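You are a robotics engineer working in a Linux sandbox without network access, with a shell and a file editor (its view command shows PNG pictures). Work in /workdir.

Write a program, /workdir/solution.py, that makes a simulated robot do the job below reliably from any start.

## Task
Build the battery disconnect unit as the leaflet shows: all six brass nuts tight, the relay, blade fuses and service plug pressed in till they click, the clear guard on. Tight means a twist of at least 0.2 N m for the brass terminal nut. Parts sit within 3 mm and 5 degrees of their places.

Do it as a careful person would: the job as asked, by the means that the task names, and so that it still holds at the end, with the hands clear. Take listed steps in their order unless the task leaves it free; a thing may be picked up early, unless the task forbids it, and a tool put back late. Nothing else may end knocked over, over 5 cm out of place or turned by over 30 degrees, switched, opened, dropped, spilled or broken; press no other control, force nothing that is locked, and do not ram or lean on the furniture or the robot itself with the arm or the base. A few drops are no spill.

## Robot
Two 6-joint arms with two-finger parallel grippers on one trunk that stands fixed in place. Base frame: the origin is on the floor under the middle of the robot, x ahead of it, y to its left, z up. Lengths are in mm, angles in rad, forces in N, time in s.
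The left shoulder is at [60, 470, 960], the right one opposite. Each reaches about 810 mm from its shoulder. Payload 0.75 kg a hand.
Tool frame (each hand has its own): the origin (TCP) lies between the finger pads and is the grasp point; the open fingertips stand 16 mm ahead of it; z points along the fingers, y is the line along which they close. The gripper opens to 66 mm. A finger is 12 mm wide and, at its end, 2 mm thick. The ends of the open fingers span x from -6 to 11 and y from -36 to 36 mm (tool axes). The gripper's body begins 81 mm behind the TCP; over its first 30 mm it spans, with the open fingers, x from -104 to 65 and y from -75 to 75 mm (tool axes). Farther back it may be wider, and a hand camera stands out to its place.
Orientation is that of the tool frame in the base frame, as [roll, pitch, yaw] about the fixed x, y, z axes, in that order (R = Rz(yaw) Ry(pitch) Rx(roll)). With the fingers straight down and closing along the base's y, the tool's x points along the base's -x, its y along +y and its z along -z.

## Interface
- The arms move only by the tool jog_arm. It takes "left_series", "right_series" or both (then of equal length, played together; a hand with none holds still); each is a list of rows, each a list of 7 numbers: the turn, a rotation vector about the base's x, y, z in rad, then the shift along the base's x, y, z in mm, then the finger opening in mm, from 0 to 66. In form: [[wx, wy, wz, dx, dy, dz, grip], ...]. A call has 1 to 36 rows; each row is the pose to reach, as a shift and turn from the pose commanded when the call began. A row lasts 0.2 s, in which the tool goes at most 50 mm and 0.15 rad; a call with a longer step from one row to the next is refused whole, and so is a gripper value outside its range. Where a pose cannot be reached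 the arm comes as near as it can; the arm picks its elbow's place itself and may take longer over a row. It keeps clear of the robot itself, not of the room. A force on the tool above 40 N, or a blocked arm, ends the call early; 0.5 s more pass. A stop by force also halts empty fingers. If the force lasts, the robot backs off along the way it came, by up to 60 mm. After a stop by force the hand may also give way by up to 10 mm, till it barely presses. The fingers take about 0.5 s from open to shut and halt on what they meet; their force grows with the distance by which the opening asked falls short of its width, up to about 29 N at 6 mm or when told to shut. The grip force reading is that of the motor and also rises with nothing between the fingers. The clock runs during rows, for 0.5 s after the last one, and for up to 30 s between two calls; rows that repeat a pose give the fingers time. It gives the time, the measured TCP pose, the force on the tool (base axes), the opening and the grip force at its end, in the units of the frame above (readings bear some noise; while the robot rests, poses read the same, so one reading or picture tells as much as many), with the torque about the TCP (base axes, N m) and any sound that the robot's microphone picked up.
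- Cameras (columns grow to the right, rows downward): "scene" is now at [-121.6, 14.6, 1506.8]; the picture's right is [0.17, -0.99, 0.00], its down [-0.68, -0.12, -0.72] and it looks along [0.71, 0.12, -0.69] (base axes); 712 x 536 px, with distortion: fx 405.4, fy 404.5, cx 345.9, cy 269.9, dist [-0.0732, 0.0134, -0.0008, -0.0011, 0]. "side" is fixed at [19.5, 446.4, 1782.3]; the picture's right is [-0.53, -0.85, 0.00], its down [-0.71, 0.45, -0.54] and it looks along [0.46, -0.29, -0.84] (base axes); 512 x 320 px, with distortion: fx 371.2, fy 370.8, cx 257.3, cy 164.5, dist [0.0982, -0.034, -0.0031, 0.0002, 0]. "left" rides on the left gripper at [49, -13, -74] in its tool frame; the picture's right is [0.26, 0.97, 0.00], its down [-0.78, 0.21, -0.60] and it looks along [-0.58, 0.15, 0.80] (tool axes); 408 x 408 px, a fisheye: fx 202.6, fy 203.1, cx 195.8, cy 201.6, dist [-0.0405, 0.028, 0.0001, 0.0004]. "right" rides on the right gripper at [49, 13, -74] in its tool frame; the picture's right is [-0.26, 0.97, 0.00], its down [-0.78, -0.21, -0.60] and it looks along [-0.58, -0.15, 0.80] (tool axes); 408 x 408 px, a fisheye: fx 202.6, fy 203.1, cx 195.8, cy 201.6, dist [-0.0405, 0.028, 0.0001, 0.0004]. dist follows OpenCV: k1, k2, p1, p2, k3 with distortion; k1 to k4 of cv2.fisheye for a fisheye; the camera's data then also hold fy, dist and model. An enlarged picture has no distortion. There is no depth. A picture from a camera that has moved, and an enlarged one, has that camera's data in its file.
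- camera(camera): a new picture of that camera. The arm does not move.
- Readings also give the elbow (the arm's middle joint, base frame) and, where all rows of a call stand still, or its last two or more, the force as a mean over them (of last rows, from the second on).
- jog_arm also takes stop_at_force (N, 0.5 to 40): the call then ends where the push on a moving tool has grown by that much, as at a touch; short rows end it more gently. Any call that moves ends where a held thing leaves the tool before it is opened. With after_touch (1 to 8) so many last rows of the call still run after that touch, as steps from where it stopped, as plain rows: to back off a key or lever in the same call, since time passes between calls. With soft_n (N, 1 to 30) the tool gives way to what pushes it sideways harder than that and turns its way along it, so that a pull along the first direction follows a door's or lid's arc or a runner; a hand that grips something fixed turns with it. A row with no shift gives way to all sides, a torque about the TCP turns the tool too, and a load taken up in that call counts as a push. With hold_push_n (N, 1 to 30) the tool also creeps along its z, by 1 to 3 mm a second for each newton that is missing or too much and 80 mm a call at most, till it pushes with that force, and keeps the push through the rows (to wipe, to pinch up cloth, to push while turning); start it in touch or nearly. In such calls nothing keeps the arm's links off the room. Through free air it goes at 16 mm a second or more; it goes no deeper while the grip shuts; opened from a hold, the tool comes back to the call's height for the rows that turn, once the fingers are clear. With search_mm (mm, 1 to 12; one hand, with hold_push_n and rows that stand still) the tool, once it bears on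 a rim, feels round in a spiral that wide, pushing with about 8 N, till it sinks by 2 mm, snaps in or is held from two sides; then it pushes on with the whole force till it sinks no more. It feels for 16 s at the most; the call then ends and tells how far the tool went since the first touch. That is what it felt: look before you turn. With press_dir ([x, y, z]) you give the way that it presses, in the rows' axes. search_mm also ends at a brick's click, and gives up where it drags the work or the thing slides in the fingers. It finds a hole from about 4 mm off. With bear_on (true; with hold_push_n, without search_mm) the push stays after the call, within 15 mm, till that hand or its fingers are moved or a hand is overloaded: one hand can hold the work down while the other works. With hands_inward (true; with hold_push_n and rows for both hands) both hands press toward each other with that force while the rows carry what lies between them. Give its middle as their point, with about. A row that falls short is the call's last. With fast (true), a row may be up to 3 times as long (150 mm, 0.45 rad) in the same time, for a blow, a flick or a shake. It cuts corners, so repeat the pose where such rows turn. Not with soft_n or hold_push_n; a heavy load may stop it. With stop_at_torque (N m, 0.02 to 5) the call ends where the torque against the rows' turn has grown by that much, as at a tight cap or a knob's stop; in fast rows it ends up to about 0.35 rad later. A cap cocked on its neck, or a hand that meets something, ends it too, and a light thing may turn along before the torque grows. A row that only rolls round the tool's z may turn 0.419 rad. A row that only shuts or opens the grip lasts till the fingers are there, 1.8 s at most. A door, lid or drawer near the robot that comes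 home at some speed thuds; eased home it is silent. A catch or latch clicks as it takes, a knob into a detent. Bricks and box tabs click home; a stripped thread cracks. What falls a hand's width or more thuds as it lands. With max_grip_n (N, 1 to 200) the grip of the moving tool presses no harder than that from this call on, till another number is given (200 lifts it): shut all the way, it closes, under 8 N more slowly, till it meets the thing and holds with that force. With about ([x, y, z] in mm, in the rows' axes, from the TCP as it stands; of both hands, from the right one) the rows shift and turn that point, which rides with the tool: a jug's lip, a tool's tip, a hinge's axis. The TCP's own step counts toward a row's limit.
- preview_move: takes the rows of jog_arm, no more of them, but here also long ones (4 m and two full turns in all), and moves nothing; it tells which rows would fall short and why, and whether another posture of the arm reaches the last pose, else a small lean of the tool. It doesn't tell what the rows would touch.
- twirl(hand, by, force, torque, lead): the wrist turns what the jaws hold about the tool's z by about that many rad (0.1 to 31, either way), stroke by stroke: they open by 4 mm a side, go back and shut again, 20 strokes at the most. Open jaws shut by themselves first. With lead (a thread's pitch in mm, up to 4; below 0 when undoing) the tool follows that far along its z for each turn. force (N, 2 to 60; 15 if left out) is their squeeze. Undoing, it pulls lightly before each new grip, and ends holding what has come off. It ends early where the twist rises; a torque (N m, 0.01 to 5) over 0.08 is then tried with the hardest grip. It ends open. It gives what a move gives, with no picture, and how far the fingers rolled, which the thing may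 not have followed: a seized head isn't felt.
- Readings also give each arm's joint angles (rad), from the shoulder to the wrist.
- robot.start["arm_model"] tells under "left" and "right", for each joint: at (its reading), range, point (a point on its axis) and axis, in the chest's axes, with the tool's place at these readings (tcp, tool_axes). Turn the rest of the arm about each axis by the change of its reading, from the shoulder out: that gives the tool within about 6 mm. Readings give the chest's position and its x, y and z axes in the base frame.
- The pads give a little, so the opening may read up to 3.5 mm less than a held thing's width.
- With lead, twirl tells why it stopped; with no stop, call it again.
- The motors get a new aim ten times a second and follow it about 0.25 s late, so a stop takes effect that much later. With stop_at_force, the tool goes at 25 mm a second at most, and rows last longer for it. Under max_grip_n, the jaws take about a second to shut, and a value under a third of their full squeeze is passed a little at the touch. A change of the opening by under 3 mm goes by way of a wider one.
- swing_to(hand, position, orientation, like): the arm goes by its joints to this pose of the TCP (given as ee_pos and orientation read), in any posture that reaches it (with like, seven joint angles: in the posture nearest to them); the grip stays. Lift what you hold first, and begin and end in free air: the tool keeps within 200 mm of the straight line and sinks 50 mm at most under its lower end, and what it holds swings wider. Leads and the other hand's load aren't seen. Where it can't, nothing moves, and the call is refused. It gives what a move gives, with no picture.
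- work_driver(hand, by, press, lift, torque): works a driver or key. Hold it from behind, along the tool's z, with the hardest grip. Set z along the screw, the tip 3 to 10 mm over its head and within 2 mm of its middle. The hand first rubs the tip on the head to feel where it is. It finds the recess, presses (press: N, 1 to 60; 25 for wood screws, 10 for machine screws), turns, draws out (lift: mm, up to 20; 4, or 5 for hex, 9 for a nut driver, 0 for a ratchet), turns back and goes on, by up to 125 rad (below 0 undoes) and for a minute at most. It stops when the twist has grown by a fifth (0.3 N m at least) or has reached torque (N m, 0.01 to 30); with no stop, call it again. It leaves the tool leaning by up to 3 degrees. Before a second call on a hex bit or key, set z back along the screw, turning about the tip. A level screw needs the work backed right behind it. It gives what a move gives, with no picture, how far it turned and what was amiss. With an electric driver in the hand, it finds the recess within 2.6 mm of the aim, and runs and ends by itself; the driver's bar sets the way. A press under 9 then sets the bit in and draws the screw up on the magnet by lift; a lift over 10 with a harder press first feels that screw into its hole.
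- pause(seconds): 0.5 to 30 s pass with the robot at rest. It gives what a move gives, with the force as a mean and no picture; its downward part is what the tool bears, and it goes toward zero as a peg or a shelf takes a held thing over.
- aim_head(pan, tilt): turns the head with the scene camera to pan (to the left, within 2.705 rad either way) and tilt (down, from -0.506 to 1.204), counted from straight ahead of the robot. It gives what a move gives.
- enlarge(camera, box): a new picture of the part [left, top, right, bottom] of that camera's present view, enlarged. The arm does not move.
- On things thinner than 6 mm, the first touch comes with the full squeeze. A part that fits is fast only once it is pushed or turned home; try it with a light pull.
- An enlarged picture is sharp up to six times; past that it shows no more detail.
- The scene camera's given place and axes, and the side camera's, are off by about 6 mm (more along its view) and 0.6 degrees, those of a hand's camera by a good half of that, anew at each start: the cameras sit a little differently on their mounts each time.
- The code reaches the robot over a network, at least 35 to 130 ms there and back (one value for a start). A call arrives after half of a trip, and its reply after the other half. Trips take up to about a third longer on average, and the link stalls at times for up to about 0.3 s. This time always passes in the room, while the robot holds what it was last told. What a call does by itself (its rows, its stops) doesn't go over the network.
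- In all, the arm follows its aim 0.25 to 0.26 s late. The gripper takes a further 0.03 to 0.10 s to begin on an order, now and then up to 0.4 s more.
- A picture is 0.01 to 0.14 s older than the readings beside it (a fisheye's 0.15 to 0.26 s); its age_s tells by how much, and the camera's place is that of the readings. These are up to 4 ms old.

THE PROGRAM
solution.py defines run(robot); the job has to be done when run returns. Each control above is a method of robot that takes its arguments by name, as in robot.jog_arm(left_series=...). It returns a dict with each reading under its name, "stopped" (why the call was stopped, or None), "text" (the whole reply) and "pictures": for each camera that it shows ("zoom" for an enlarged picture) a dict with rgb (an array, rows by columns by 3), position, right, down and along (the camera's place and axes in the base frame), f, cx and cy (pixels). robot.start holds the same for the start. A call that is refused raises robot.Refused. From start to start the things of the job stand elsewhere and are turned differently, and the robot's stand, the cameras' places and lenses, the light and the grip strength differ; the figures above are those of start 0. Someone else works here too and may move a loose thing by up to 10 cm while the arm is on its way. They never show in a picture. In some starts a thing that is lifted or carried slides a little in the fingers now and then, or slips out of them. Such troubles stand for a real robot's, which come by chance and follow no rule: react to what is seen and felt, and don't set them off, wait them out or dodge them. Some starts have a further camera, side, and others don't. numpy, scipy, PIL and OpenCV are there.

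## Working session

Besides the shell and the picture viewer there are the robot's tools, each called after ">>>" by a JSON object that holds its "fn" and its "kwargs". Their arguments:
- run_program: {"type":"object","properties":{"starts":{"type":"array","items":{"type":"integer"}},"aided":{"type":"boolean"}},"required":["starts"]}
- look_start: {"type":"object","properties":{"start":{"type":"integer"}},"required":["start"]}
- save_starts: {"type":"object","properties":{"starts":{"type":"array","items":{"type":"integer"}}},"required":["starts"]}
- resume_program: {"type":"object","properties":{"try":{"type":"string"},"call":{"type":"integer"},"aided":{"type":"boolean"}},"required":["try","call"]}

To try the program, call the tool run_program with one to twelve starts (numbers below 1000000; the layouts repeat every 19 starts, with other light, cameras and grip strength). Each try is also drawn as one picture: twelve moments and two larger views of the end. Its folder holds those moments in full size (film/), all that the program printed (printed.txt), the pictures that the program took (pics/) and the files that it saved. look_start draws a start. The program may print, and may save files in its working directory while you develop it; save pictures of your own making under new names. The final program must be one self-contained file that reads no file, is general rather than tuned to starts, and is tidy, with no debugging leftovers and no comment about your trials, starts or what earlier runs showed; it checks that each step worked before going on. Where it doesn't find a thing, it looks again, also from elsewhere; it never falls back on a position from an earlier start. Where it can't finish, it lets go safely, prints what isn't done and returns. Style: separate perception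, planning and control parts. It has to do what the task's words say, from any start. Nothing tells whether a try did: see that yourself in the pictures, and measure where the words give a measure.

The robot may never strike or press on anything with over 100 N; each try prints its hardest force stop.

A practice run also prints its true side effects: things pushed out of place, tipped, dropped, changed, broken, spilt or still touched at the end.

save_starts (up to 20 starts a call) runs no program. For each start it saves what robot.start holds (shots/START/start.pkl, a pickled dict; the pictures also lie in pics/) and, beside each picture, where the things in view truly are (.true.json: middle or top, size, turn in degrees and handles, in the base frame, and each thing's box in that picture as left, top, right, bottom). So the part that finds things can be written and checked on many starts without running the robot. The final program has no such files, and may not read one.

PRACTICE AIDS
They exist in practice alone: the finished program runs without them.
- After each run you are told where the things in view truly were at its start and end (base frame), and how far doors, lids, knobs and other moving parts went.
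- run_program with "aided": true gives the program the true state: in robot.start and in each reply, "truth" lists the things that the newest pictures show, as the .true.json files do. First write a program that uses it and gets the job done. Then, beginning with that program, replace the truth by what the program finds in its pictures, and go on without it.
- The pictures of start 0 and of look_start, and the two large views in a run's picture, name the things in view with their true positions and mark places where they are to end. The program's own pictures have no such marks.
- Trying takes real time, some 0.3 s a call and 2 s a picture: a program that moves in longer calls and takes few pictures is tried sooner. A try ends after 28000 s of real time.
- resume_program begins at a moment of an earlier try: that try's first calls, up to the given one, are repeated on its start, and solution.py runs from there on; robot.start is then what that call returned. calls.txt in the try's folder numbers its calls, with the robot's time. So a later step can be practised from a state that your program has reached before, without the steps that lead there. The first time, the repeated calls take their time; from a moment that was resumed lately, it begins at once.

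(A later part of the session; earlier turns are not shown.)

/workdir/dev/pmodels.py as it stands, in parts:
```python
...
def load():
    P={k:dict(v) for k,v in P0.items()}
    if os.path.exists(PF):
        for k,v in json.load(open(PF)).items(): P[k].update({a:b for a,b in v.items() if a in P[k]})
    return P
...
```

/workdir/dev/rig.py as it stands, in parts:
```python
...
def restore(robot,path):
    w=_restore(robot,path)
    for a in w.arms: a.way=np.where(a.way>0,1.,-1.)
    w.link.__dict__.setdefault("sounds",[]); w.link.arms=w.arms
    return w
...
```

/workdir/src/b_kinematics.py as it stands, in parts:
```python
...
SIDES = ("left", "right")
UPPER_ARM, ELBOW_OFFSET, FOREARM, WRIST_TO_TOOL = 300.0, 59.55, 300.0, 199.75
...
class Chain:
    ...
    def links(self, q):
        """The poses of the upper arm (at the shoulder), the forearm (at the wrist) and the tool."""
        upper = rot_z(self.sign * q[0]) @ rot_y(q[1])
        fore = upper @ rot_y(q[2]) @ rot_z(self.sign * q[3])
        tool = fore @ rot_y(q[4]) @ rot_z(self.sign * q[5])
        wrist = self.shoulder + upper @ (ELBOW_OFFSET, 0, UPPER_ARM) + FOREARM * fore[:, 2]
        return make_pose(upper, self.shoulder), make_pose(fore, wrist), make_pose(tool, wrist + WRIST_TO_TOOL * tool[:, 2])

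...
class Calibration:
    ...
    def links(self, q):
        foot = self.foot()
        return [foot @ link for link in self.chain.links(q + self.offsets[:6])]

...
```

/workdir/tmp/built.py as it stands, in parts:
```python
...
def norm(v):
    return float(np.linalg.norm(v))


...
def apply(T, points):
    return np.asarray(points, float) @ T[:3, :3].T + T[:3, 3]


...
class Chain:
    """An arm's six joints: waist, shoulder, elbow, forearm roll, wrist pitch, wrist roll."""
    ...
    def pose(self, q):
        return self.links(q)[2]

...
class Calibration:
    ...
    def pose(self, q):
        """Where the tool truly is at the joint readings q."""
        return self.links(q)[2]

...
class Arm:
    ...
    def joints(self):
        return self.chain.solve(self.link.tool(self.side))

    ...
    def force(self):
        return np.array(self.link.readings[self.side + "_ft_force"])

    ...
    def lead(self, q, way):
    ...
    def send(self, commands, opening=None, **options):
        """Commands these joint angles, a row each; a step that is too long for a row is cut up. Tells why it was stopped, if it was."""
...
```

```bash
cd /workdir; cat > tmp/q4.py <<'EOF'
from rig import *
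# all lifts with a contactor or at stretch: shoulder moving up
rows=[]
for f in sorted(glob.glob('/workdir/runs/043_start*/log.pkl')+glob.glob('/workdir/runs/036_start*/log.pkl')+glob.glob('/workdir/runs/033_start*/log.pkl')):
    for m in pickle.load(open(f,'rb')):
        if m['who'][1]=='back_off' and not m['stop'] and m['q0'][1]>0.9 and m['way'][1]<0 and m['held']:
            ch=Chain(m['side']); p=ch.pose(m['q'])[:3,3]
            rows.append((m['held'],norm((p-ch.shoulder)[:2]),f.split('/')[-2],m['call'],m['q'][[1,2,4]],(1e3*(m['target']-m['q'])[[1,2,4]]).round(),(1e3*(m['command']-m['q'])[[1,2,4]]).round(),m['force'],m['n']))
for r in sorted(rows,key=lambda r:r[:2]):
    if r[1]>600 and r[2]!='043_start27': print(*[round(x) if isinstance(x,float) else x for x in r])
EOF
./py tmp/q4.py; grep -n "force on the tool\|^Trouble\|take \|==" runs/043_start29/printed.txt | sed 's/stopped in row/row/; s/hand): the force on the tool passed.*//' | awk '/row/{c++; if(c<3)print; next} {if(c)print "   stops:",c; c=0; print}' | grep -B3 -A3 "stops:" | cut -c1-150 | head -70
```

```text
blue blade fuse 623 033_start0 132 [0.87 1.21 0.61] [-2. -5.  8.] [-52.  -5.  10.] [ 15.9  11.2 -10. ] 4
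blue blade fuse 669 043_start29 1777 [1.03 0.89 0.71] [-4. -0.  0.] [-59.  -1.   3.] [ 12.7 -19.1  -8.1] 4
contactor 609 036_start10 230 [0.91 1.   1.04] [1. 5. 0.] [-66. -15.   3.] [  2.4   0.5 -12.5] 4
contactor 612 043_start29 309 [0.87 1.09 0.92] [-3. 12. -6.] [-68.  -8.  -4.] [  3.6   0.9 -13.2] 4
contactor 620 033_start8 449 [0.87 1.18 0.78] [-4. -5.  4.] [-64. -10.   6.] [ 20.9   1.6 -13.4] 4
contactor 627 036_start17 260 [0.88 1.06 0.84] [3. 1. 0.] [-63. -20.   2.] [ -1.4   0.7 -12.8] 4
contactor 632 036_start10 166 [1.   0.56 1.34] [ 4. -2.  2.] [-65. -23.   4.] [  3.9   0.9 -12.2] 8
contactor 640 033_start9 291 [0.91 1.02 0.8 ] [-6.  4. -1.] [-68. -15.  -1.] [  2.8   1.4 -12.6] 4
contactor 643 043_start36 256 [0.94 0.94 0.89] [ 6. -1.  4.] [-62. -22.   6.] [  2.4  -0.4 -12.1] 4
contactor 643 043_start28 271 [0.91 1.01 0.8 ] [ -1.  15. -10.] [-68.  -6.  -8.] [ 15.8   5.  -10.3] 4
contactor 646 036_start11 249 [0.91 1.06 0.77] [1. 4. 3.] [-66. -17.   5.] [  1.9   0.1 -12.5] 4
contactor 649 033_start1 263 [0.85 1.19 0.51] [ 0. -3.  0.] [-61. -22.  -1.] [ -2.1  -1.3 -12.6] 4
contactor 652 033_start4 177 [0.99 0.92 0.89] [-5.  3.  3.] [-69. -16.   4.] [ -3.6  -1.7 -11.4] 4
contactor 657 033_start9 275 [0.88 1.23 0.32] [  2. -14.  -0.] [-58. -19.  -2.] [ 12.4   2.9 -14.4] 4
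contactor 662 033_start0 365 [1.09 0.65 1.06] [-1. -0.  5.] [-66. -19.   6.] [ 10.9   2.4 -11.7] 7
contactor 663 043_start35 266 [0.96 1.11 0.66] [-1. -2. -0.] [-68.  -4.   2.] [ 20.7  10.7 -14.4] 4
contactor 663 036_start16 242 [0.96 1.11 0.66] [ 2. -5.  4.] [-65.  -8.   6.] [ 19.8   9.2 -13.8] 4
contactor 665 033_start8 414 [0.92 1.05 0.64] [-44.  -3.   0.] [-106.  -23.   -0.] [ 23.5   6.9 -24.5] 4
contactor 665 033_start8 282 [0.99 0.76 0.94] [-27.   7.  -4.] [-92. -13.  -4.] [ 16.7   1.5 -16.7] 10
contactor 665 033_start1 176 [1.1  0.71 1.  ] [-6.  9. -2.] [-71. -10.  -1.] [ -3.2  -1.7 -13.1] 8
contactor 666 043_start28 256 [0.94 1.1  0.53] [ 3. -5.  1.] [-64.  -8.   2.] [ 23.1   8.  -13.9] 4
contactor 666 033_start8 417 [0.88 1.03 0.69] [-7.  5. -1.] [-70. -15.  -1.] [ 13.1   3.  -12.9] 9
contactor 666 033_start8 285 [0.98 0.7  1.02] [-13.  14.  -8.] [-78.  -5.  -8.] [ 22.3   3.6 -11. ] 8
contactor 666 043_start29 178 [1.09 0.63 1.03] [-29.  -4.   7.] [-99. -25.   8.] [ 23.6   6.3 -20. ] 7
contactor 666 043_start29 197 [1.08 0.56 1.12] [-14.  17.  -8.] [-85.  14. -15.] [ 21.    5.6 -10.3] 3
contactor 667 033_start8 279 [1.   0.81 0.87] [-36.  12.  -3.] [-101.   -8.   -3.] [ 29.    3.9 -17.8] 7
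contactor 669 033_start8 278 [1.   0.85 0.8 ] [-38.  15.  -6.] [-102.   -5.   -7.] [ 18.2   2.7 -18.7] 5
contactor 670 036_start17 236 [0.9  1.15 0.47] [ 1. -2. -0.] [-66.  -5.   1.] [ 22.3   5.  -13.3] 4
contactor 673 036_start10 137 [1.05 0.7  0.94] [-2.  7. -5.] [-72. -14.  -4.] [  0.2   0.4 -13.3] 5
contactor 679 036_start10 110 [1.09 0.74 0.81] [-38.   6.  -0.] [-109.  -16.    1.] [ 21.2   4.7 -21.8] 8
contactor 686 036_start14 222 [0.95 1.14 0.42] [-0.  1. -8.] [-67.  -2.  -6.] [ 22.   12.6 -15.1] 15
contactor 687 033_start8 391 [0.96 1.03 0.52] [-11.  12.  -1.] [-74.  -8.  -1.] [ 29.9   7.3 -15.8] 18
contactor 709 033_start0 172 [1.03 0.94 0.5 ] [-1.  4.  7.] [-65. -15.   2.] [ 13.7   3.1 -12.6] 17
contactor 712 033_start8 255 [1.08 0.71 0.66] [ 0. 11. -6.] [-66.  -9.  -8.] [12.   1.6 -9.7] 25
contactor 713 036_start17 206 [1.07 0.81 0.53] [ 1. -2. -0.] [-70.  -5.  -0.] [ 32.7   1.8 -14.2] 6
contactor 716 043_start36 204 [1.1  0.82 0.47] [-16.  -1.   9.] [-87. -24.   9.] [ 25.2   0.7 -19.5] 5
current sensor 604 033_start7 307 [0.88 1.28 0.76] [-6.  2.  0.] [-56.   2.   3.] [ 20.2   7.5 -11.4] 4
current sensor 636 036_start18 300 [0.9  1.12 0.65] [-2.  0. -1.] [-57.  -0.   1.] [ 22.    6.3 -11.2] 4
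current sensor 654 033_start7 293 [0.97 0.99 0.74] [-8.  1. -1.] [-61.   1.   1.] [ 15.2   9.3 -10.2] 4
green blade fuse 663 033_start0 2141 [0.99 1.01 0.67] [ 2. -7. -2.] [-50.  -8.  -0.] [25.   9.6 -8. ] 4
green blade fuse 664 036_start11 981 [0.97 1.08 0.54] [-4.  7. -1.] [-56.   6.   2.] [ 15.7   9.3 -10.4] 4
guard 638 043_start36 1310 [0.9  0.78 1.11] [ 0. 10. -7.] [-65.  -9.  -5.] [ -1.2  -0.1 -10.8] 7
main fuse 612 036_start11 274 [0.87 1.16 0.78] [-3.  8. -1.] [-59.  -9.   1.] [  3.3  -4.2 -11.4] 4
main fuse 623 033_start8 150 [0.89 1.17 0.67] [-4. -5.  4.] [-55.  -5.   6.] [ 17.6 -19.7 -11.7] 4
main fuse 657 043_start32 204 [0.92 1.23 0.37] [ 2. -5.  1.] [-54.  -6.   3.] [ 16.5   6.5 -12.4] 4
main fuse 658 036_start13 221 [0.92 1.22 0.38] [-3.  3.  4.] [-59.   2.   6.] [ 19.6   6.9 -13.5] 4
main fuse 665 033_start2 242 [1.03 1.02 0.69] [-13.  11.  -2.] [-65.  10.   0.] [ 25.1  13.4 -13.7] 4
main fuse 667 043_start24 281 [0.94 1.1  0.45] [-5.  1. -4.] [-63.  -0.  -3.] [ 17.5   1.4 -10.1] 4
main fuse 670 033_start5 271 [1.05 0.83 0.77] [-13.   7.  -5.] [-66.  -8.  -4.] [ -6.1  -0.5 -10.7] 6
main fuse 674 043_start31 151 [0.98 1.09 0.5 ] [ 1. -3.  4.] [-57.  -4.   6.] [ 23.7  11.7 -13.2] 4
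main fuse 677 036_start12 156 [1.01 1.05 0.5 ] [-19.  26.  -6.] [-78.  25.  -4.] [  9.8   5.7 -11.9] 4
main fuse 680 036_start10 77 [1.   1.06 0.45] [-1. -0.  1.] [-60.  -2.   3.] [ 18.1  17.2 -13.2] 4
main fuse 681 043_start29 82 [1.06 0.95 0.63] [ -7.  10. -10.] [-66.   9.  -8.] [ 19.7  20.1 -13.4] 4
nut 606 043_start24 486 [0.91 1.03 0.94] [-3.  6. -3.] [-56.  -9.   0.] [-4.7  2.  -8.8] 4
nut 611 033_start5 469 [1.08 0.73 1.28] [ 3.  7. -3.] [-52.  -7.  -0.] [ 20.8 -15.3  -7.9] 8
nut 611 043_start22 88 [0.86 1.17 0.71] [-6.  5. -7.] [-57. -10.  -4.] [-0.8 -3.1 -9.6] 4
nut 612 033_start3 79 [0.85 1.18 0.7 ] [-1. -1.  5.] [-52. -15.   7.] [ 1.3  0.6 -8.2] 4
nut 630 033_start8 80 [0.86 1.24 0.49] [-4. -6.  6.] [-54.  -6.   7.] [ 10.7  17.2 -10.1] 4
nut 631 043_start22 552 [0.94 0.99 0.85] [-2.  1.  2.] [-55. -14.   5.] [  0.6  -0.8 -10.1] 4
nut 631 033_start3 511 [0.96 1.05 0.87] [-2. -3.  0.] [-54.  -3.   3.] [ 19.3 -17.  -10.4] 4
nut 679 043_start24 950 [1.01 1.05 0.49] [-4.  2. -3.] [-57.   1.  -0.] [ 13.5  22.6 -12.3] 4
relay 658 033_start0 2016 [0.91 0.96 0.82] [-3.  1.  1.] [-56. -14.   3.] [-0.8 -0.4 -9.2] 4
relay 692 043_start28 1147 [1.02 0.97 0.5 ] [-2.  1.  1.] [-56.   1.   3.] [ 23.8   6.1 -10.5] 4
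relay 711 033_start0 1960 [1.06 0.88 0.42] [-4.  2. -2.] [-58.   1.  -0.] [28.7  5.6 -9.5] 5
resistor 608 033_start0 453 [0.88 1.17 0.72] [-14.   9.  -2.] [-65.  -6.  -0.] [-0.8  2.4 -9.8] 4
resistor 631 043_start29 1586 [0.94 1.01 0.8 ] [-3.  6. -3.] [-56.  -9.  -0.] [ 1.9 -4.4 -9.3] 4
resistor 643 036_start11 920 [0.97 0.94 0.84] [-8. 12. -4.] [-62.  -3.  -1.] [ 2.9 -6.7 -9.8] 4
resistor 664 043_start28 1372 [0.94 0.99 0.7 ] [ 1.  2. -2.] [-53. -13.   0.] [-0.9 -1.3 -8.6] 4
resistor 665 043_start28 1277 [0.95 0.97 0.72] [-3. 10. -6.] [-56.  -6.  -3.] [ 2.1  1.6 -8.9] 4
service plug 637 043_start32 1086 [0.9  1.01 0.85] [ 3. -4.  2.] [-50. -19.   5.] [  1.9  -0.3 -10.3] 4
yellow blade fuse 604 043_start29 1663 [1.05 0.76 1.22] [  9. -10.  14.] [-47. -25.  17.] [  9.8 -16.1  -8.4] 7
yellow blade fuse 605 043_start29 1666 [1.01 0.73 1.28] [ 3. -4.  6.] [-52. -19.   9.] [ 3.2 -4.7 -7.4] 7
yellow blade fuse 629 043_start28 1424 [0.93 1.03 0.83] [ 2.  3. -4.] [-52. -12.  -1.] [-0.5 -0.5 -8.2] 4
19:[112 201s c43 f10] take contactor right off 2.3 1.9 tilt 31 up 0.0
21:   ! 115 jog_arm None row 7 (right 
22:   ! 118 jog_arm None row 4 (right 
   stops: 24
49:Trouble: the right hand did not get to where it was sent.
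51:   ! 179 jog_arm None row 2 (right 
52:   ! 182 jog_arm None row 8 (right 
   stops: 24
84:[306 572s c52 f17] take contactor right off 1.6 1.2 tilt 31 up 0.0
89:[323 602s c55 f21] take contactor left off 0.9 0.8 tilt 8 up 0.0
94:[341 635s c58 f25] take current sensor right off 13.9 0.5 tilt 23 up 0.0
```

```bash
cd /workdir; cat > solution.py <<'EOF'
import sys; sys.path.insert(0,'/workdir/dev')
from rig import *
class Done(Exception): pass
def run(robot):
    w=restore(robot,'043_start27/ck_0292*.pkl')
    def exp(arm,upward=False):
        def show(tag,stop): print(tag,'t %.1f'%w.link.readings['clock'],'q',(1e3*arm.joints()[[1,2,4]]).round(),'cmd-q',(1e3*(arm.command-arm.joints())[[1,2,4]]).round(),'F',arm.force(),'xyz',arm.pose()[:3,3].round(),bool(stop))
        show('start',None)
        for extra in (15,30,30):
            q=arm.joints(); c=q+arm.lead(q,np.array([0,-1,-1,0,0,0]))+(0,-extra/1e3,-0.005,0,0,0)
            show('step %d'%extra,arm.send(np.linspace(arm.command,c,4)[1:]))
            for k in range(4): show('  wait',arm.send([arm.command]*5))
        for k in range(6):
            q=arm.joints(); c=q+arm.lead(q,np.array([0,-1,-1,0,1,0]))+(0,-0.03,-0.004,0,0.1,0)
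            show('fold',arm.send(list(np.linspace(arm.command,c,6)[1:])+[c]*3))
            show('  wait',arm.send([arm.command]*5))
        raise Done
    w.back_off=exp
    try: w.fit(PLACES[0])
    except Done: pass
    print(' '*2500)
EOF
```

```text
(no output)
```

>>> {"fn": "resume_program", "kwargs": {"try": "043_start27", "call": 292}}

```text
start 27: the program ran to its end; ended at 569 s after 39 calls; force stops 3, the hardest at 40 N; side effects: du contactor is still touched; picture: runs/044_start27/film.png
truly, at the start (base frame, mm): disconnect unit chassis middle [577.0, 18.0, 778.0], turned -90.0 degrees; contactor middle [703.0, -212.0, 773.0], turned -90.0 degrees; contactor middle [768.0, -358.0, 770.0], turned -167.0 degrees; main fuse middle [558.0, -452.0, 753.0], turned -165.0 degrees; current sensor middle [628.0, -348.0, 768.0], turned -90.0 degrees; barrier plate middle [569.0, 330.0, 780.0], turned -90.0 degrees; precharge resistor middle [611.0, -208.0, 757.0], turned 141.0 degrees; clear touch guard middle [736.0, 348.0, 795.0], turned 169.0 degrees; brass terminal nut middle [406.0, 255.0, 748.0], turned 142.0 degrees; brass terminal nut middle [397.0, 132.0, 748.0], turned -120.0 degrees; brass terminal nut middle [522.0, 293.0, 756.0], turned 22.0 degrees; brass terminal nut middle [470.0, 194.0, 756.0], turned 19.0 degrees; brass terminal nut middle [424.0, 46.0, 748.0], turned -113.0 degrees; brass terminal nut middle [516.0, 484.0, 752.0], turned 7.0 degrees; precharge relay middle [510.0, -337.0, 766.0], turned 170.0 degrees; yellow blade fuse middle [465.0, -323.0, 752.0], turned -8.0 degrees
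truly, at the end (base frame, mm): disconnect unit chassis middle [485.0, 15.0, 778.0], turned -88.0 degrees; contactor middle [703.0, -212.0, 773.0], turned -90.0 degrees; contactor middle [732.0, -361.0, 787.0], turned -161.0 degrees; main fuse middle [467.0, 285.0, 761.0], turned -120.0 degrees; current sensor middle [428.0, 524.0, 751.0], turned -120.0 degrees; barrier plate middle [569.0, 330.0, 780.0], turned -90.0 degrees; precharge resistor middle [508.0, 245.0, 757.0], turned -150.0 degrees; clear touch guard middle [736.0, 348.0, 795.0], turned 169.0 degrees; brass terminal nut middle [406.0, 255.0, 748.0], turned 142.0 degrees; brass terminal nut middle [486.0, 365.0, 756.0], turned -120.0 degrees; brass terminal nut middle [522.0, 293.0, 756.0], turned 22.0 degrees; brass terminal nut middle [470.0, 194.0, 756.0], turned 19.0 degrees; brass terminal nut middle [427.0, -475.0, 748.0], turned -45.0 degrees; brass terminal nut middle [516.0, 484.0, 752.0], turned 7.0 degrees; precharge relay middle [511.0, -337.0, 766.0], turned 165.0 degrees; yellow blade fuse middle [465.0, -323.0, 752.0], turned -8.0 degrees
```

```bash
cd /workdir; head -c 6000 runs/044_start27/printed.txt | cut -c1-200
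```

```text
   chassis q 0.60 [ 0.14 -0.03  0.01]
[293 506s c6 f1] plan 19.4 (True, 'right')
[296 518s c8 f2] take contactor right off 0.6 0.9 tilt 43 up 0.0
   at grasp [ 0.06 -0.09  0.07 -0.2   0.11  0.01] width 45.6 41.4 31.6
start t 523.1 q [1065.  896.  390.] cmd-q [-9. -2. -2.] F [-19.8  -4.8   6.5] xyz [ 766. -352.  791.] False
step 15 t 524.2 q [1062.  890.  389.] cmd-q [-82. -21.  -4.] F [ 10.5   0.3 -15.9] xyz [ 768. -352.  795.] False
  wait t 525.8 q [1059.  885.  390.] cmd-q [-80. -17.  -6.] F [  8.4   1.  -15.8] xyz [ 769. -352.  799.] False
  wait t 527.4 q [1058.  885.  390.] cmd-q [-79. -16.  -5.] F [  9.8   1.4 -15.6] xyz [ 770. -352.  800.] False
  wait t 528.9 q [1056.  886.  388.] cmd-q [-77. -17.  -3.] F [ 11.2   1.4 -14.6] xyz [ 770. -352.  801.] False
  wait t 530.5 q [1056.  882.  390.] cmd-q [-77. -14.  -5.] F [ 13.4   1.6 -14.3] xyz [ 771. -351.  802.] False
step 30 t 531.6 q [1054.  875.  393.] cmd-q [-99. -20.  -8.] F [ 20.8   3.9 -22. ] xyz [ 772. -351.  806.] False
  wait t 533.2 q [1053.  873.  391.] cmd-q [-97. -19.  -6.] F [ 18.1   2.6 -20.2] xyz [ 773. -351.  808.] False
  wait t 534.8 q [1051.  873.  391.] cmd-q [-95. -19.  -6.] F [ 26.2   5.2 -19.8] xyz [ 774. -351.  810.] False
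  wait t 536.4 q [1050.  873.  389.] cmd-q [-94. -19.  -4.] F [ 27.    4.3 -19.1] xyz [ 774. -351.  811.] False
  wait t 537.9 q [1050.  870.  392.] cmd-q [-94. -15.  -7.] F [ 27.8   4.6 -19.4] xyz [ 774. -351.  812.] False
step 30 t 539.1 q [1047.  861.  394.] cmd-q [-98. -19.  -8.] F [ 17.8   2.8 -19.6] xyz [ 777. -350.  817.] False
  wait t 540.7 q [1046.  858.  395.] cmd-q [-97. -16.  -9.] F [ 21.2   3.5 -18.7] xyz [ 777. -350.  819.] False
  wait t 542.2 q [1044.  860.  392.] cmd-q [-95. -18.  -5.] F [ 22.6   4.4 -18.4] xyz [ 777. -350.  820.] False
  wait t 543.8 q [1043.  858.  393.] cmd-q [-94. -16.  -7.] F [ 23.6   3.7 -16.9] xyz [ 778. -350.  822.] False
  wait t 545.4 q [1042.  857.  393.] cmd-q [-93. -15.  -7.] F [ 24.2   4.  -18.5] xyz [ 778. -350.  823.] False
   ! 314 jog_arm None stopped in row 3 (right hand): the force on the tool passed its limit at 40 N (the readings are from after the stop); the commanded pose is now the measured one
fold t 547.9 q [1042.  858.  402.] cmd-q [-42. -13. -10.] F [-1.6 -0.3 -4. ] xyz [ 777. -350.  821.] True
  wait t 549.5 q [1041.  858.  401.] cmd-q [-41. -14.  -8.] F [-0.7  0.1 -4.3] xyz [ 777. -350.  821.] False
fold t 551.6 q [1038.  849.  501.] cmd-q [-98. -18.  -1.] F [ 18.    3.3 -19.4] xyz [ 765. -351.  814.] False
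  wait t 553.2 q [1038.  846.  503.] cmd-q [-98. -14.  -2.] F [ 21.2   3.5 -19.8] xyz [ 765. -351.  815.] False
fold t 555.4 q [1035.  824.  616.] cmd-q [-97.  -4. -13.] F [ 14.9   2.8 -19. ] xyz [ 754. -353.  812.] False
  wait t 557.0 q [1033.  823.  615.] cmd-q [-96.  -4. -12.] F [ 17.2   2.4 -17.3] xyz [ 754. -353.  814.] False
   ! 322 jog_arm None stopped in row 2 (right hand): the force on the tool passed its limit at 40 N (the readings are from after the stop); the commanded pose is now the measured one
fold t 559.4 q [1033.  830.  612.] cmd-q [-41. -13.  -3.] F [ 5.6  0.5 -5.2] xyz [ 753. -353.  812.] True
  wait t 561.0 q [1034.  827.  614.] cmd-q [-42. -10.  -4.] F [ 4.3  0.5 -4.5] xyz [ 753. -353.  812.] False
fold t 563.1 q [1030.  820.  712.] cmd-q [-96. -19.   2.] F [ 18.7   1.8 -19.6] xyz [ 740. -355.  807.] False
  wait t 564.7 q [1029.  819.  712.] cmd-q [-95. -18.   2.] F [ 29.9   5.9 -18.5] xyz [ 740. -354.  808.] False
   ! 328 jog_arm None stopped in row 5 (right hand): the force on the tool passed its limit at 40 N (the readings are from after the stop); the commanded pose is now the measured one
fold t 567.7 q [1028.  804.  772.] cmd-q [-40.  -8.  -9.] F [-19.   -3.7  -4.2] xyz [ 733. -355.  808.] True
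  wait t 569.2 q [1028.  803.  772.] cmd-q [-39.  -8.  -9.] F [-8.3 -0.9 -5.1] xyz [ 734. -355.  809.] False
                                                                                                                                                                                                        
```

```bash
cd /workdir; sed -n 1,128p src/b_kinematics.py | grep -v "^$" | head -75; cat > tmp/q5.py <<'EOF'
from rig import *
W={k.name:k.weight for k in PARTS}
def tau(ch,q,held,grasp):
    up,fo,to=ch.links(q); out=np.array([math.cos(q[0]),ch.sign*math.sin(q[0]),0]); r=lambda p:(p-ch.shoulder)@out/1e3
    wrist=fo[:3,3]; elbow=wrist-FOREARM*fo[:3,2]
    t=9.81*(0.8*0.62*r(elbow)+1.11*r(elbow+148*fo[:3,2])+1.12*r(wrist+85*to[:3,2]))
    if held: t+=W[held]*r(apply(to@grasp,[k for k in PARTS if k.name==held][0].shape.middle))
    return t
for f in sorted(glob.glob('/workdir/runs/043_start*/log.pkl')+glob.glob('/workdir/runs/036_start*/log.pkl')+glob.glob('/workdir/runs/033_start*/log.pkl')):
    for side in SIDES:
        ch=Chain(side); ok=[];bad=[]
        for m in pickle.load(open(f,'rb')):
            if m['side']==side and not m['stop'] and m['target'][1]<m['q0'][1]-0.015 and m['who'][1] in('back_off','glide','travel') and m['q0'][1]>0.6 and m['n']<60:
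                t0=tau(ch,m['q0'],m['held'],m['grasp']); short=1e3*(m['q']-m['target'])[1]
                (bad if short>12 else ok).append((round(t0,2),m['call'],int(short)))
        if bad or max(ok,default=(0,))[0]>13.2: print(f.split('/')[-2],side,'ok',[(float(a),b) for a,b,c in sorted(ok)[-4:]],'bad',[(float(a),b,c) for a,b,c in sorted(bad)[:7]])
EOF
./py tmp/q5.py
```

```text
from a_geometry import *  # build: drop
# ----------------------------------------------------------------------------
# Kinematics
# ----------------------------------------------------------------------------
SIDES = ("left", "right")
UPPER_ARM, ELBOW_OFFSET, FOREARM, WRIST_TO_TOOL = 300.0, 59.55, 300.0, 199.75
JOINT_RANGE = np.array([[-3.05, 3.05], [-1.81, 1.2217], [0.035, 3.1], [-3.05, 3.05], [-1.83, 2.199], [-3.054, 3.054]])
class Chain:
    """An arm's six joints: waist, shoulder, elbow, forearm roll, wrist pitch, wrist roll."""
    def __init__(self, side):
        self.sign = 1 if side == "right" else -1
        self.shoulder = np.array([60.0, -470.0 * self.sign, 960.0])
    def links(self, q):
        """The poses of the upper arm (at the shoulder), the forearm (at the wrist) and the tool."""
        upper = rot_z(self.sign * q[0]) @ rot_y(q[1])
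        fore = upper @ rot_y(q[2]) @ rot_z(self.sign * q[3])
        tool = fore @ rot_y(q[4]) @ rot_z(self.sign * q[5])
        wrist = self.shoulder + upper @ (ELBOW_OFFSET, 0, UPPER_ARM) + FOREARM * fore[:, 2]
        return make_pose(upper, self.shoulder), make_pose(fore, wrist), make_pose(tool, wrist + WRIST_TO_TOOL * tool[:, 2])
    def pose(self, q):
        return self.links(q)[2]
    def jacobian(self, q):
        upper, fore, tool = self.links(q)
        elbow, wrist = apply(upper, (ELBOW_OFFSET, 0, UPPER_ARM)), fore[:3, 3]
        axes = np.array([self.sign * UP, upper[:3, 1], upper[:3, 1], self.sign * fore[:3, 2], fore[:3, 1], self.sign * tool[:3, 2]])
        pivots = np.array([self.shoulder, self.shoulder, elbow, wrist, wrist, wrist])
        return np.vstack([np.cross(axes, tool[:3, 3] - pivots).T, axes.T])
    def solve(self, poses):
        """The joint angles (elbow up, wrist bent forward) for one pose or an array of poses."""
        R = poses[..., :3, :3]
        x, y, z = np.moveaxis(poses[..., :3, 3] - WRIST_TO_TOOL * R[..., 2] - self.shoulder, -1, 0)
        waist, out = np.arctan2(y, x), np.hypot(x, y)
        upper, kink = math.hypot(UPPER_ARM, ELBOW_OFFSET), math.atan2(ELBOW_OFFSET, UPPER_ARM)
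        reach = np.clip(np.hypot(out, z), 50.0, upper + FOREARM)
        bend = np.arccos(np.clip((reach ** 2 - upper ** 2 - FOREARM ** 2) / (2 * upper * FOREARM), -1, 1))
        shoulder = np.arctan2(out, z) - np.arctan2(FOREARM * np.sin(bend), upper + FOREARM * np.cos(bend)) - kink
        slope = (shoulder + bend + kink)[..., None]
        outward = np.cos(waist)[..., None] * R[..., 0, :] + np.sin(waist)[..., None] * R[..., 1, :]
        across = np.cos(waist)[..., None] * R[..., 1, :] - np.sin(waist)[..., None] * R[..., 0, :]
        under = np.cos(slope) * outward - np.sin(slope) * R[..., 2, :]
        along = np.sin(slope) * outward + np.cos(slope) * R[..., 2, :]
        return np.stack([self.sign * waist, shoulder, bend + kink, self.sign * np.arctan2(across[..., 2], under[..., 2]),
                         np.arccos(np.clip(along[..., 2], -1, 1)), self.sign * np.arctan2(along[..., 1], -along[..., 0])], -1)
def joint_slack(q):
    """How far (rad) postures are from the joints' limits, a stretched elbow and a straight wrist; below 0 they are of no use."""
    low = np.array([-2.0, -1.2, 0.55, -2.2, 0.22, JOINT_RANGE[5, 0] + 0.03])
    high = np.array([2.0, JOINT_RANGE[1, 1], 2.7, 2.2, JOINT_RANGE[4, 1] - 0.04, JOINT_RANGE[5, 1] - 0.03])
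    return np.minimum(q - low, high - q).min(-1)
def tool_axes(tilt, heading, yaw):
    """A tool that points down, its x along yaw, then is tilted so that the fingers point toward heading."""
    return rot_exp(tilt * np.array([math.sin(heading), -math.cos(heading), 0])) @ rot_z(yaw) @ rot_x(math.pi)
class Calibration:
    """What the readings of one arm leave out: offsets of its joints, of its foot and of its camera on the hand."""
    SPREAD = np.r_[np.array([1.2, 0.6, 0.5, 2.5, 1.5, 3.0]) * DEG, [8.0] * 3, [0.7 * DEG] * 3, [2.0] * 3, [0.3 * DEG] * 3]
    SCATTER = np.r_[[0.3] * 3, [0.07 * DEG] * 3]
    def __init__(self, chain, camera):
        """camera: the camera's stated pose in the tool frame."""
        self.chain, self.camera = chain, camera
        self.offsets = np.zeros(18)
        self.covariance = np.diag(self.SPREAD ** 2)
        self.sightings = []
    def foot(self, offsets=None):
        step = (self.offsets if offsets is None else offsets)[6:12]
        return nudge(shift(*self.chain.shoulder), step) @ shift(*-self.chain.shoulder)
    def links(self, q):
        foot = self.foot()
        return [foot @ link for link in self.chain.links(q + self.offsets[:6])]
    def pose(self, q):
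        """Where the tool truly is at the joint readings q."""
        return self.links(q)[2]
    def solve(self, poses):
        """The joint readings at which the tool truly is at these poses."""
        return self.chain.solve(inverse(self.foot()) @ poses) - self.offsets[:6]
    def mount(self):
        """The camera's true pose in the tool frame."""
033_start0 left ok [(13.13, 206), (13.5, 2212), (13.51, 2208), (13.7, 387)] bad [(10.2, 392, 15), (10.66, 689, 17), (10.76, 586, 16), (11.06, 702, 14), (11.26, 674, 14), (11.34, 574, 16), (11.41, 543, 14)]
033_start0 right ok [(13.23, 1962), (13.28, 1960), (14.86, 368), (14.88, 365)] bad []
033_start1 left ok [(12.25, 1211), (12.66, 906), (13.49, 1530), (13.55, 1527)] bad []
033_start1 right ok [(12.92, 307), (13.92, 263), (14.49, 188), (14.85, 176)] bad []
033_start2 right ok [(12.54, 189), (13.33, 245), (13.54, 218), (13.58, 215)] bad [(13.37, 242, 12)]
033_start3 right ok [(12.09, 636), (12.11, 79), (12.31, 266), (13.0, 202)] bad [(12.03, 82, 117)]
033_start4 left ok [(12.05, 916), (12.28, 927), (12.44, 833), (12.74, 1135)] bad [(12.23, 938, 12)]
033_start4 right ok [(13.08, 224), (13.14, 221), (14.39, 181), (14.43, 177)] bad []
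033_start5 right ok [(12.64, 283), (13.48, 223), (13.54, 220), (13.68, 275)] bad [(13.72, 271, 12)]
033_start6 right ok [(13.64, 155), (13.66, 130), (13.67, 152), (13.7, 127)] bad []
033_start7 right ok [(13.02, 296), (13.08, 293), (13.54, 219), (13.59, 216)] bad []
033_start8 right ok [(13.7, 449), (14.21, 420), (14.25, 417), (14.31, 391)] bad [(12.92, 919, 13), (12.95, 1061, 15), (14.3, 414, 43), (14.65, 278, 38), (14.66, 279, 36), (14.66, 282, 26), (14.68, 285, 13)]
033_start9 left ok [(12.03, 1176), (12.32, 187), (12.43, 184), (12.72, 801)] bad [(11.63, 1436, 14)]
033_start9 right ok [(13.89, 277), (14.03, 275), (14.1, 294), (14.15, 291)] bad [(11.39, 1207, 20)]
036_start10 left ok [(12.23, 4091), (12.24, 3592), (12.25, 4590), (12.36, 253)] bad [(11.05, 420, 15), (12.37, 249, 14), (12.46, 610, 14)]
036_start10 right ok [(13.84, 233), (13.89, 230), (14.11, 189), (14.88, 137)] bad [(15.0, 110, 37)]
036_start11 right ok [(12.66, 981), (13.76, 224), (14.08, 252), (14.13, 249)] bad []
036_start12 right ok [(12.19, 756), (12.39, 786), (13.22, 325), (13.37, 159)] bad [(10.01, 258, 13), (10.26, 167, 15), (10.65, 164, 13), (11.06, 205, 14), (12.35, 315, 14), (12.36, 755, 15), (12.46, 270, 15)]
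036_start13 left ok [(11.94, 339), (12.02, 335), (12.4, 496), (13.04, 494)] bad [(10.05, 772, 12), (10.97, 616, 12), (11.05, 590, 13)]
036_start13 right ok [(12.87, 224), (12.94, 221), (13.21, 176), (13.29, 173)] bad []
036_start14 right ok [(12.31, 72), (12.44, 311), (14.31, 222), (14.31, 224)] bad []
036_start15 right ok [(13.02, 175), (13.11, 172), (13.49, 199), (13.55, 196)] bad []
036_start16 right ok [(12.38, 135), (12.41, 257), (12.42, 334), (14.25, 242)] bad []
036_start17 left ok [(12.14, 942), (12.27, 938), (12.36, 24), (12.76, 530)] bad [(10.54, 2236, 12)]
036_start17 right ok [(14.13, 239), (14.22, 236), (15.14, 209), (15.16, 206)] bad []
036_start18 right ok [(12.64, 303), (12.72, 300), (13.55, 229), (13.62, 226)] bad []
043_start22 right ok [(12.1, 542), (12.12, 88), (12.29, 294), (13.04, 229)] bad [(9.82, 140, 31)]
043_start24 left ok [(12.26, 1039), (12.37, 486), (12.46, 516), (12.6, 1203)] bad [(11.63, 100, 183)]
043_start24 right ok [(13.2, 284), (13.27, 281), (13.31, 237), (13.41, 234)] bad []
043_start25 left ok [(11.71, 296), (11.92, 705), (11.96, 701), (13.65, 1014)] bad []
043_start25 right ok [(13.33, 150), (13.4, 147), (13.63, 126), (13.67, 123)] bad []
043_start27 right ok [(11.86, 110), (11.94, 231), (13.83, 486), (14.39, 475)] bad [(14.88, 336, 33), (14.91, 350, 31), (14.93, 337, 39), (14.93, 351, 26), (14.95, 305, 33), (14.95, 352, 18)]
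043_start28 left ok [(12.2, 160), (12.62, 730), (13.2, 1540), (13.26, 1537)] bad []
043_start28 right ok [(14.14, 274), (14.16, 271), (14.23, 258), (14.31, 256)] bad []
043_start29 left ok [(12.86, 1663), (12.97, 1780), (13.02, 1777), (13.56, 1817)] bad []
043_start29 right ok [(13.61, 82), (13.69, 312), (13.73, 309), (14.18, 254)] bad [(14.96, 178, 28)]
043_start31 right ok [(12.45, 284), (13.17, 307), (13.26, 154), (13.34, 151)] bad []
043_start32 right ok [(12.85, 207), (12.95, 204), (13.21, 157), (13.28, 154)] bad []
043_start35 right ok [(12.48, 358), (12.66, 1072), (13.25, 1071), (14.24, 266)] bad []
043_start36 left ok [(12.66, 1182), (12.75, 559), (13.91, 1313), (13.94, 1310)] bad []
043_start36 right ok [(12.58, 283), (12.89, 298), (14.27, 259), (14.33, 256)] bad [(15.16, 204, 15)]
```

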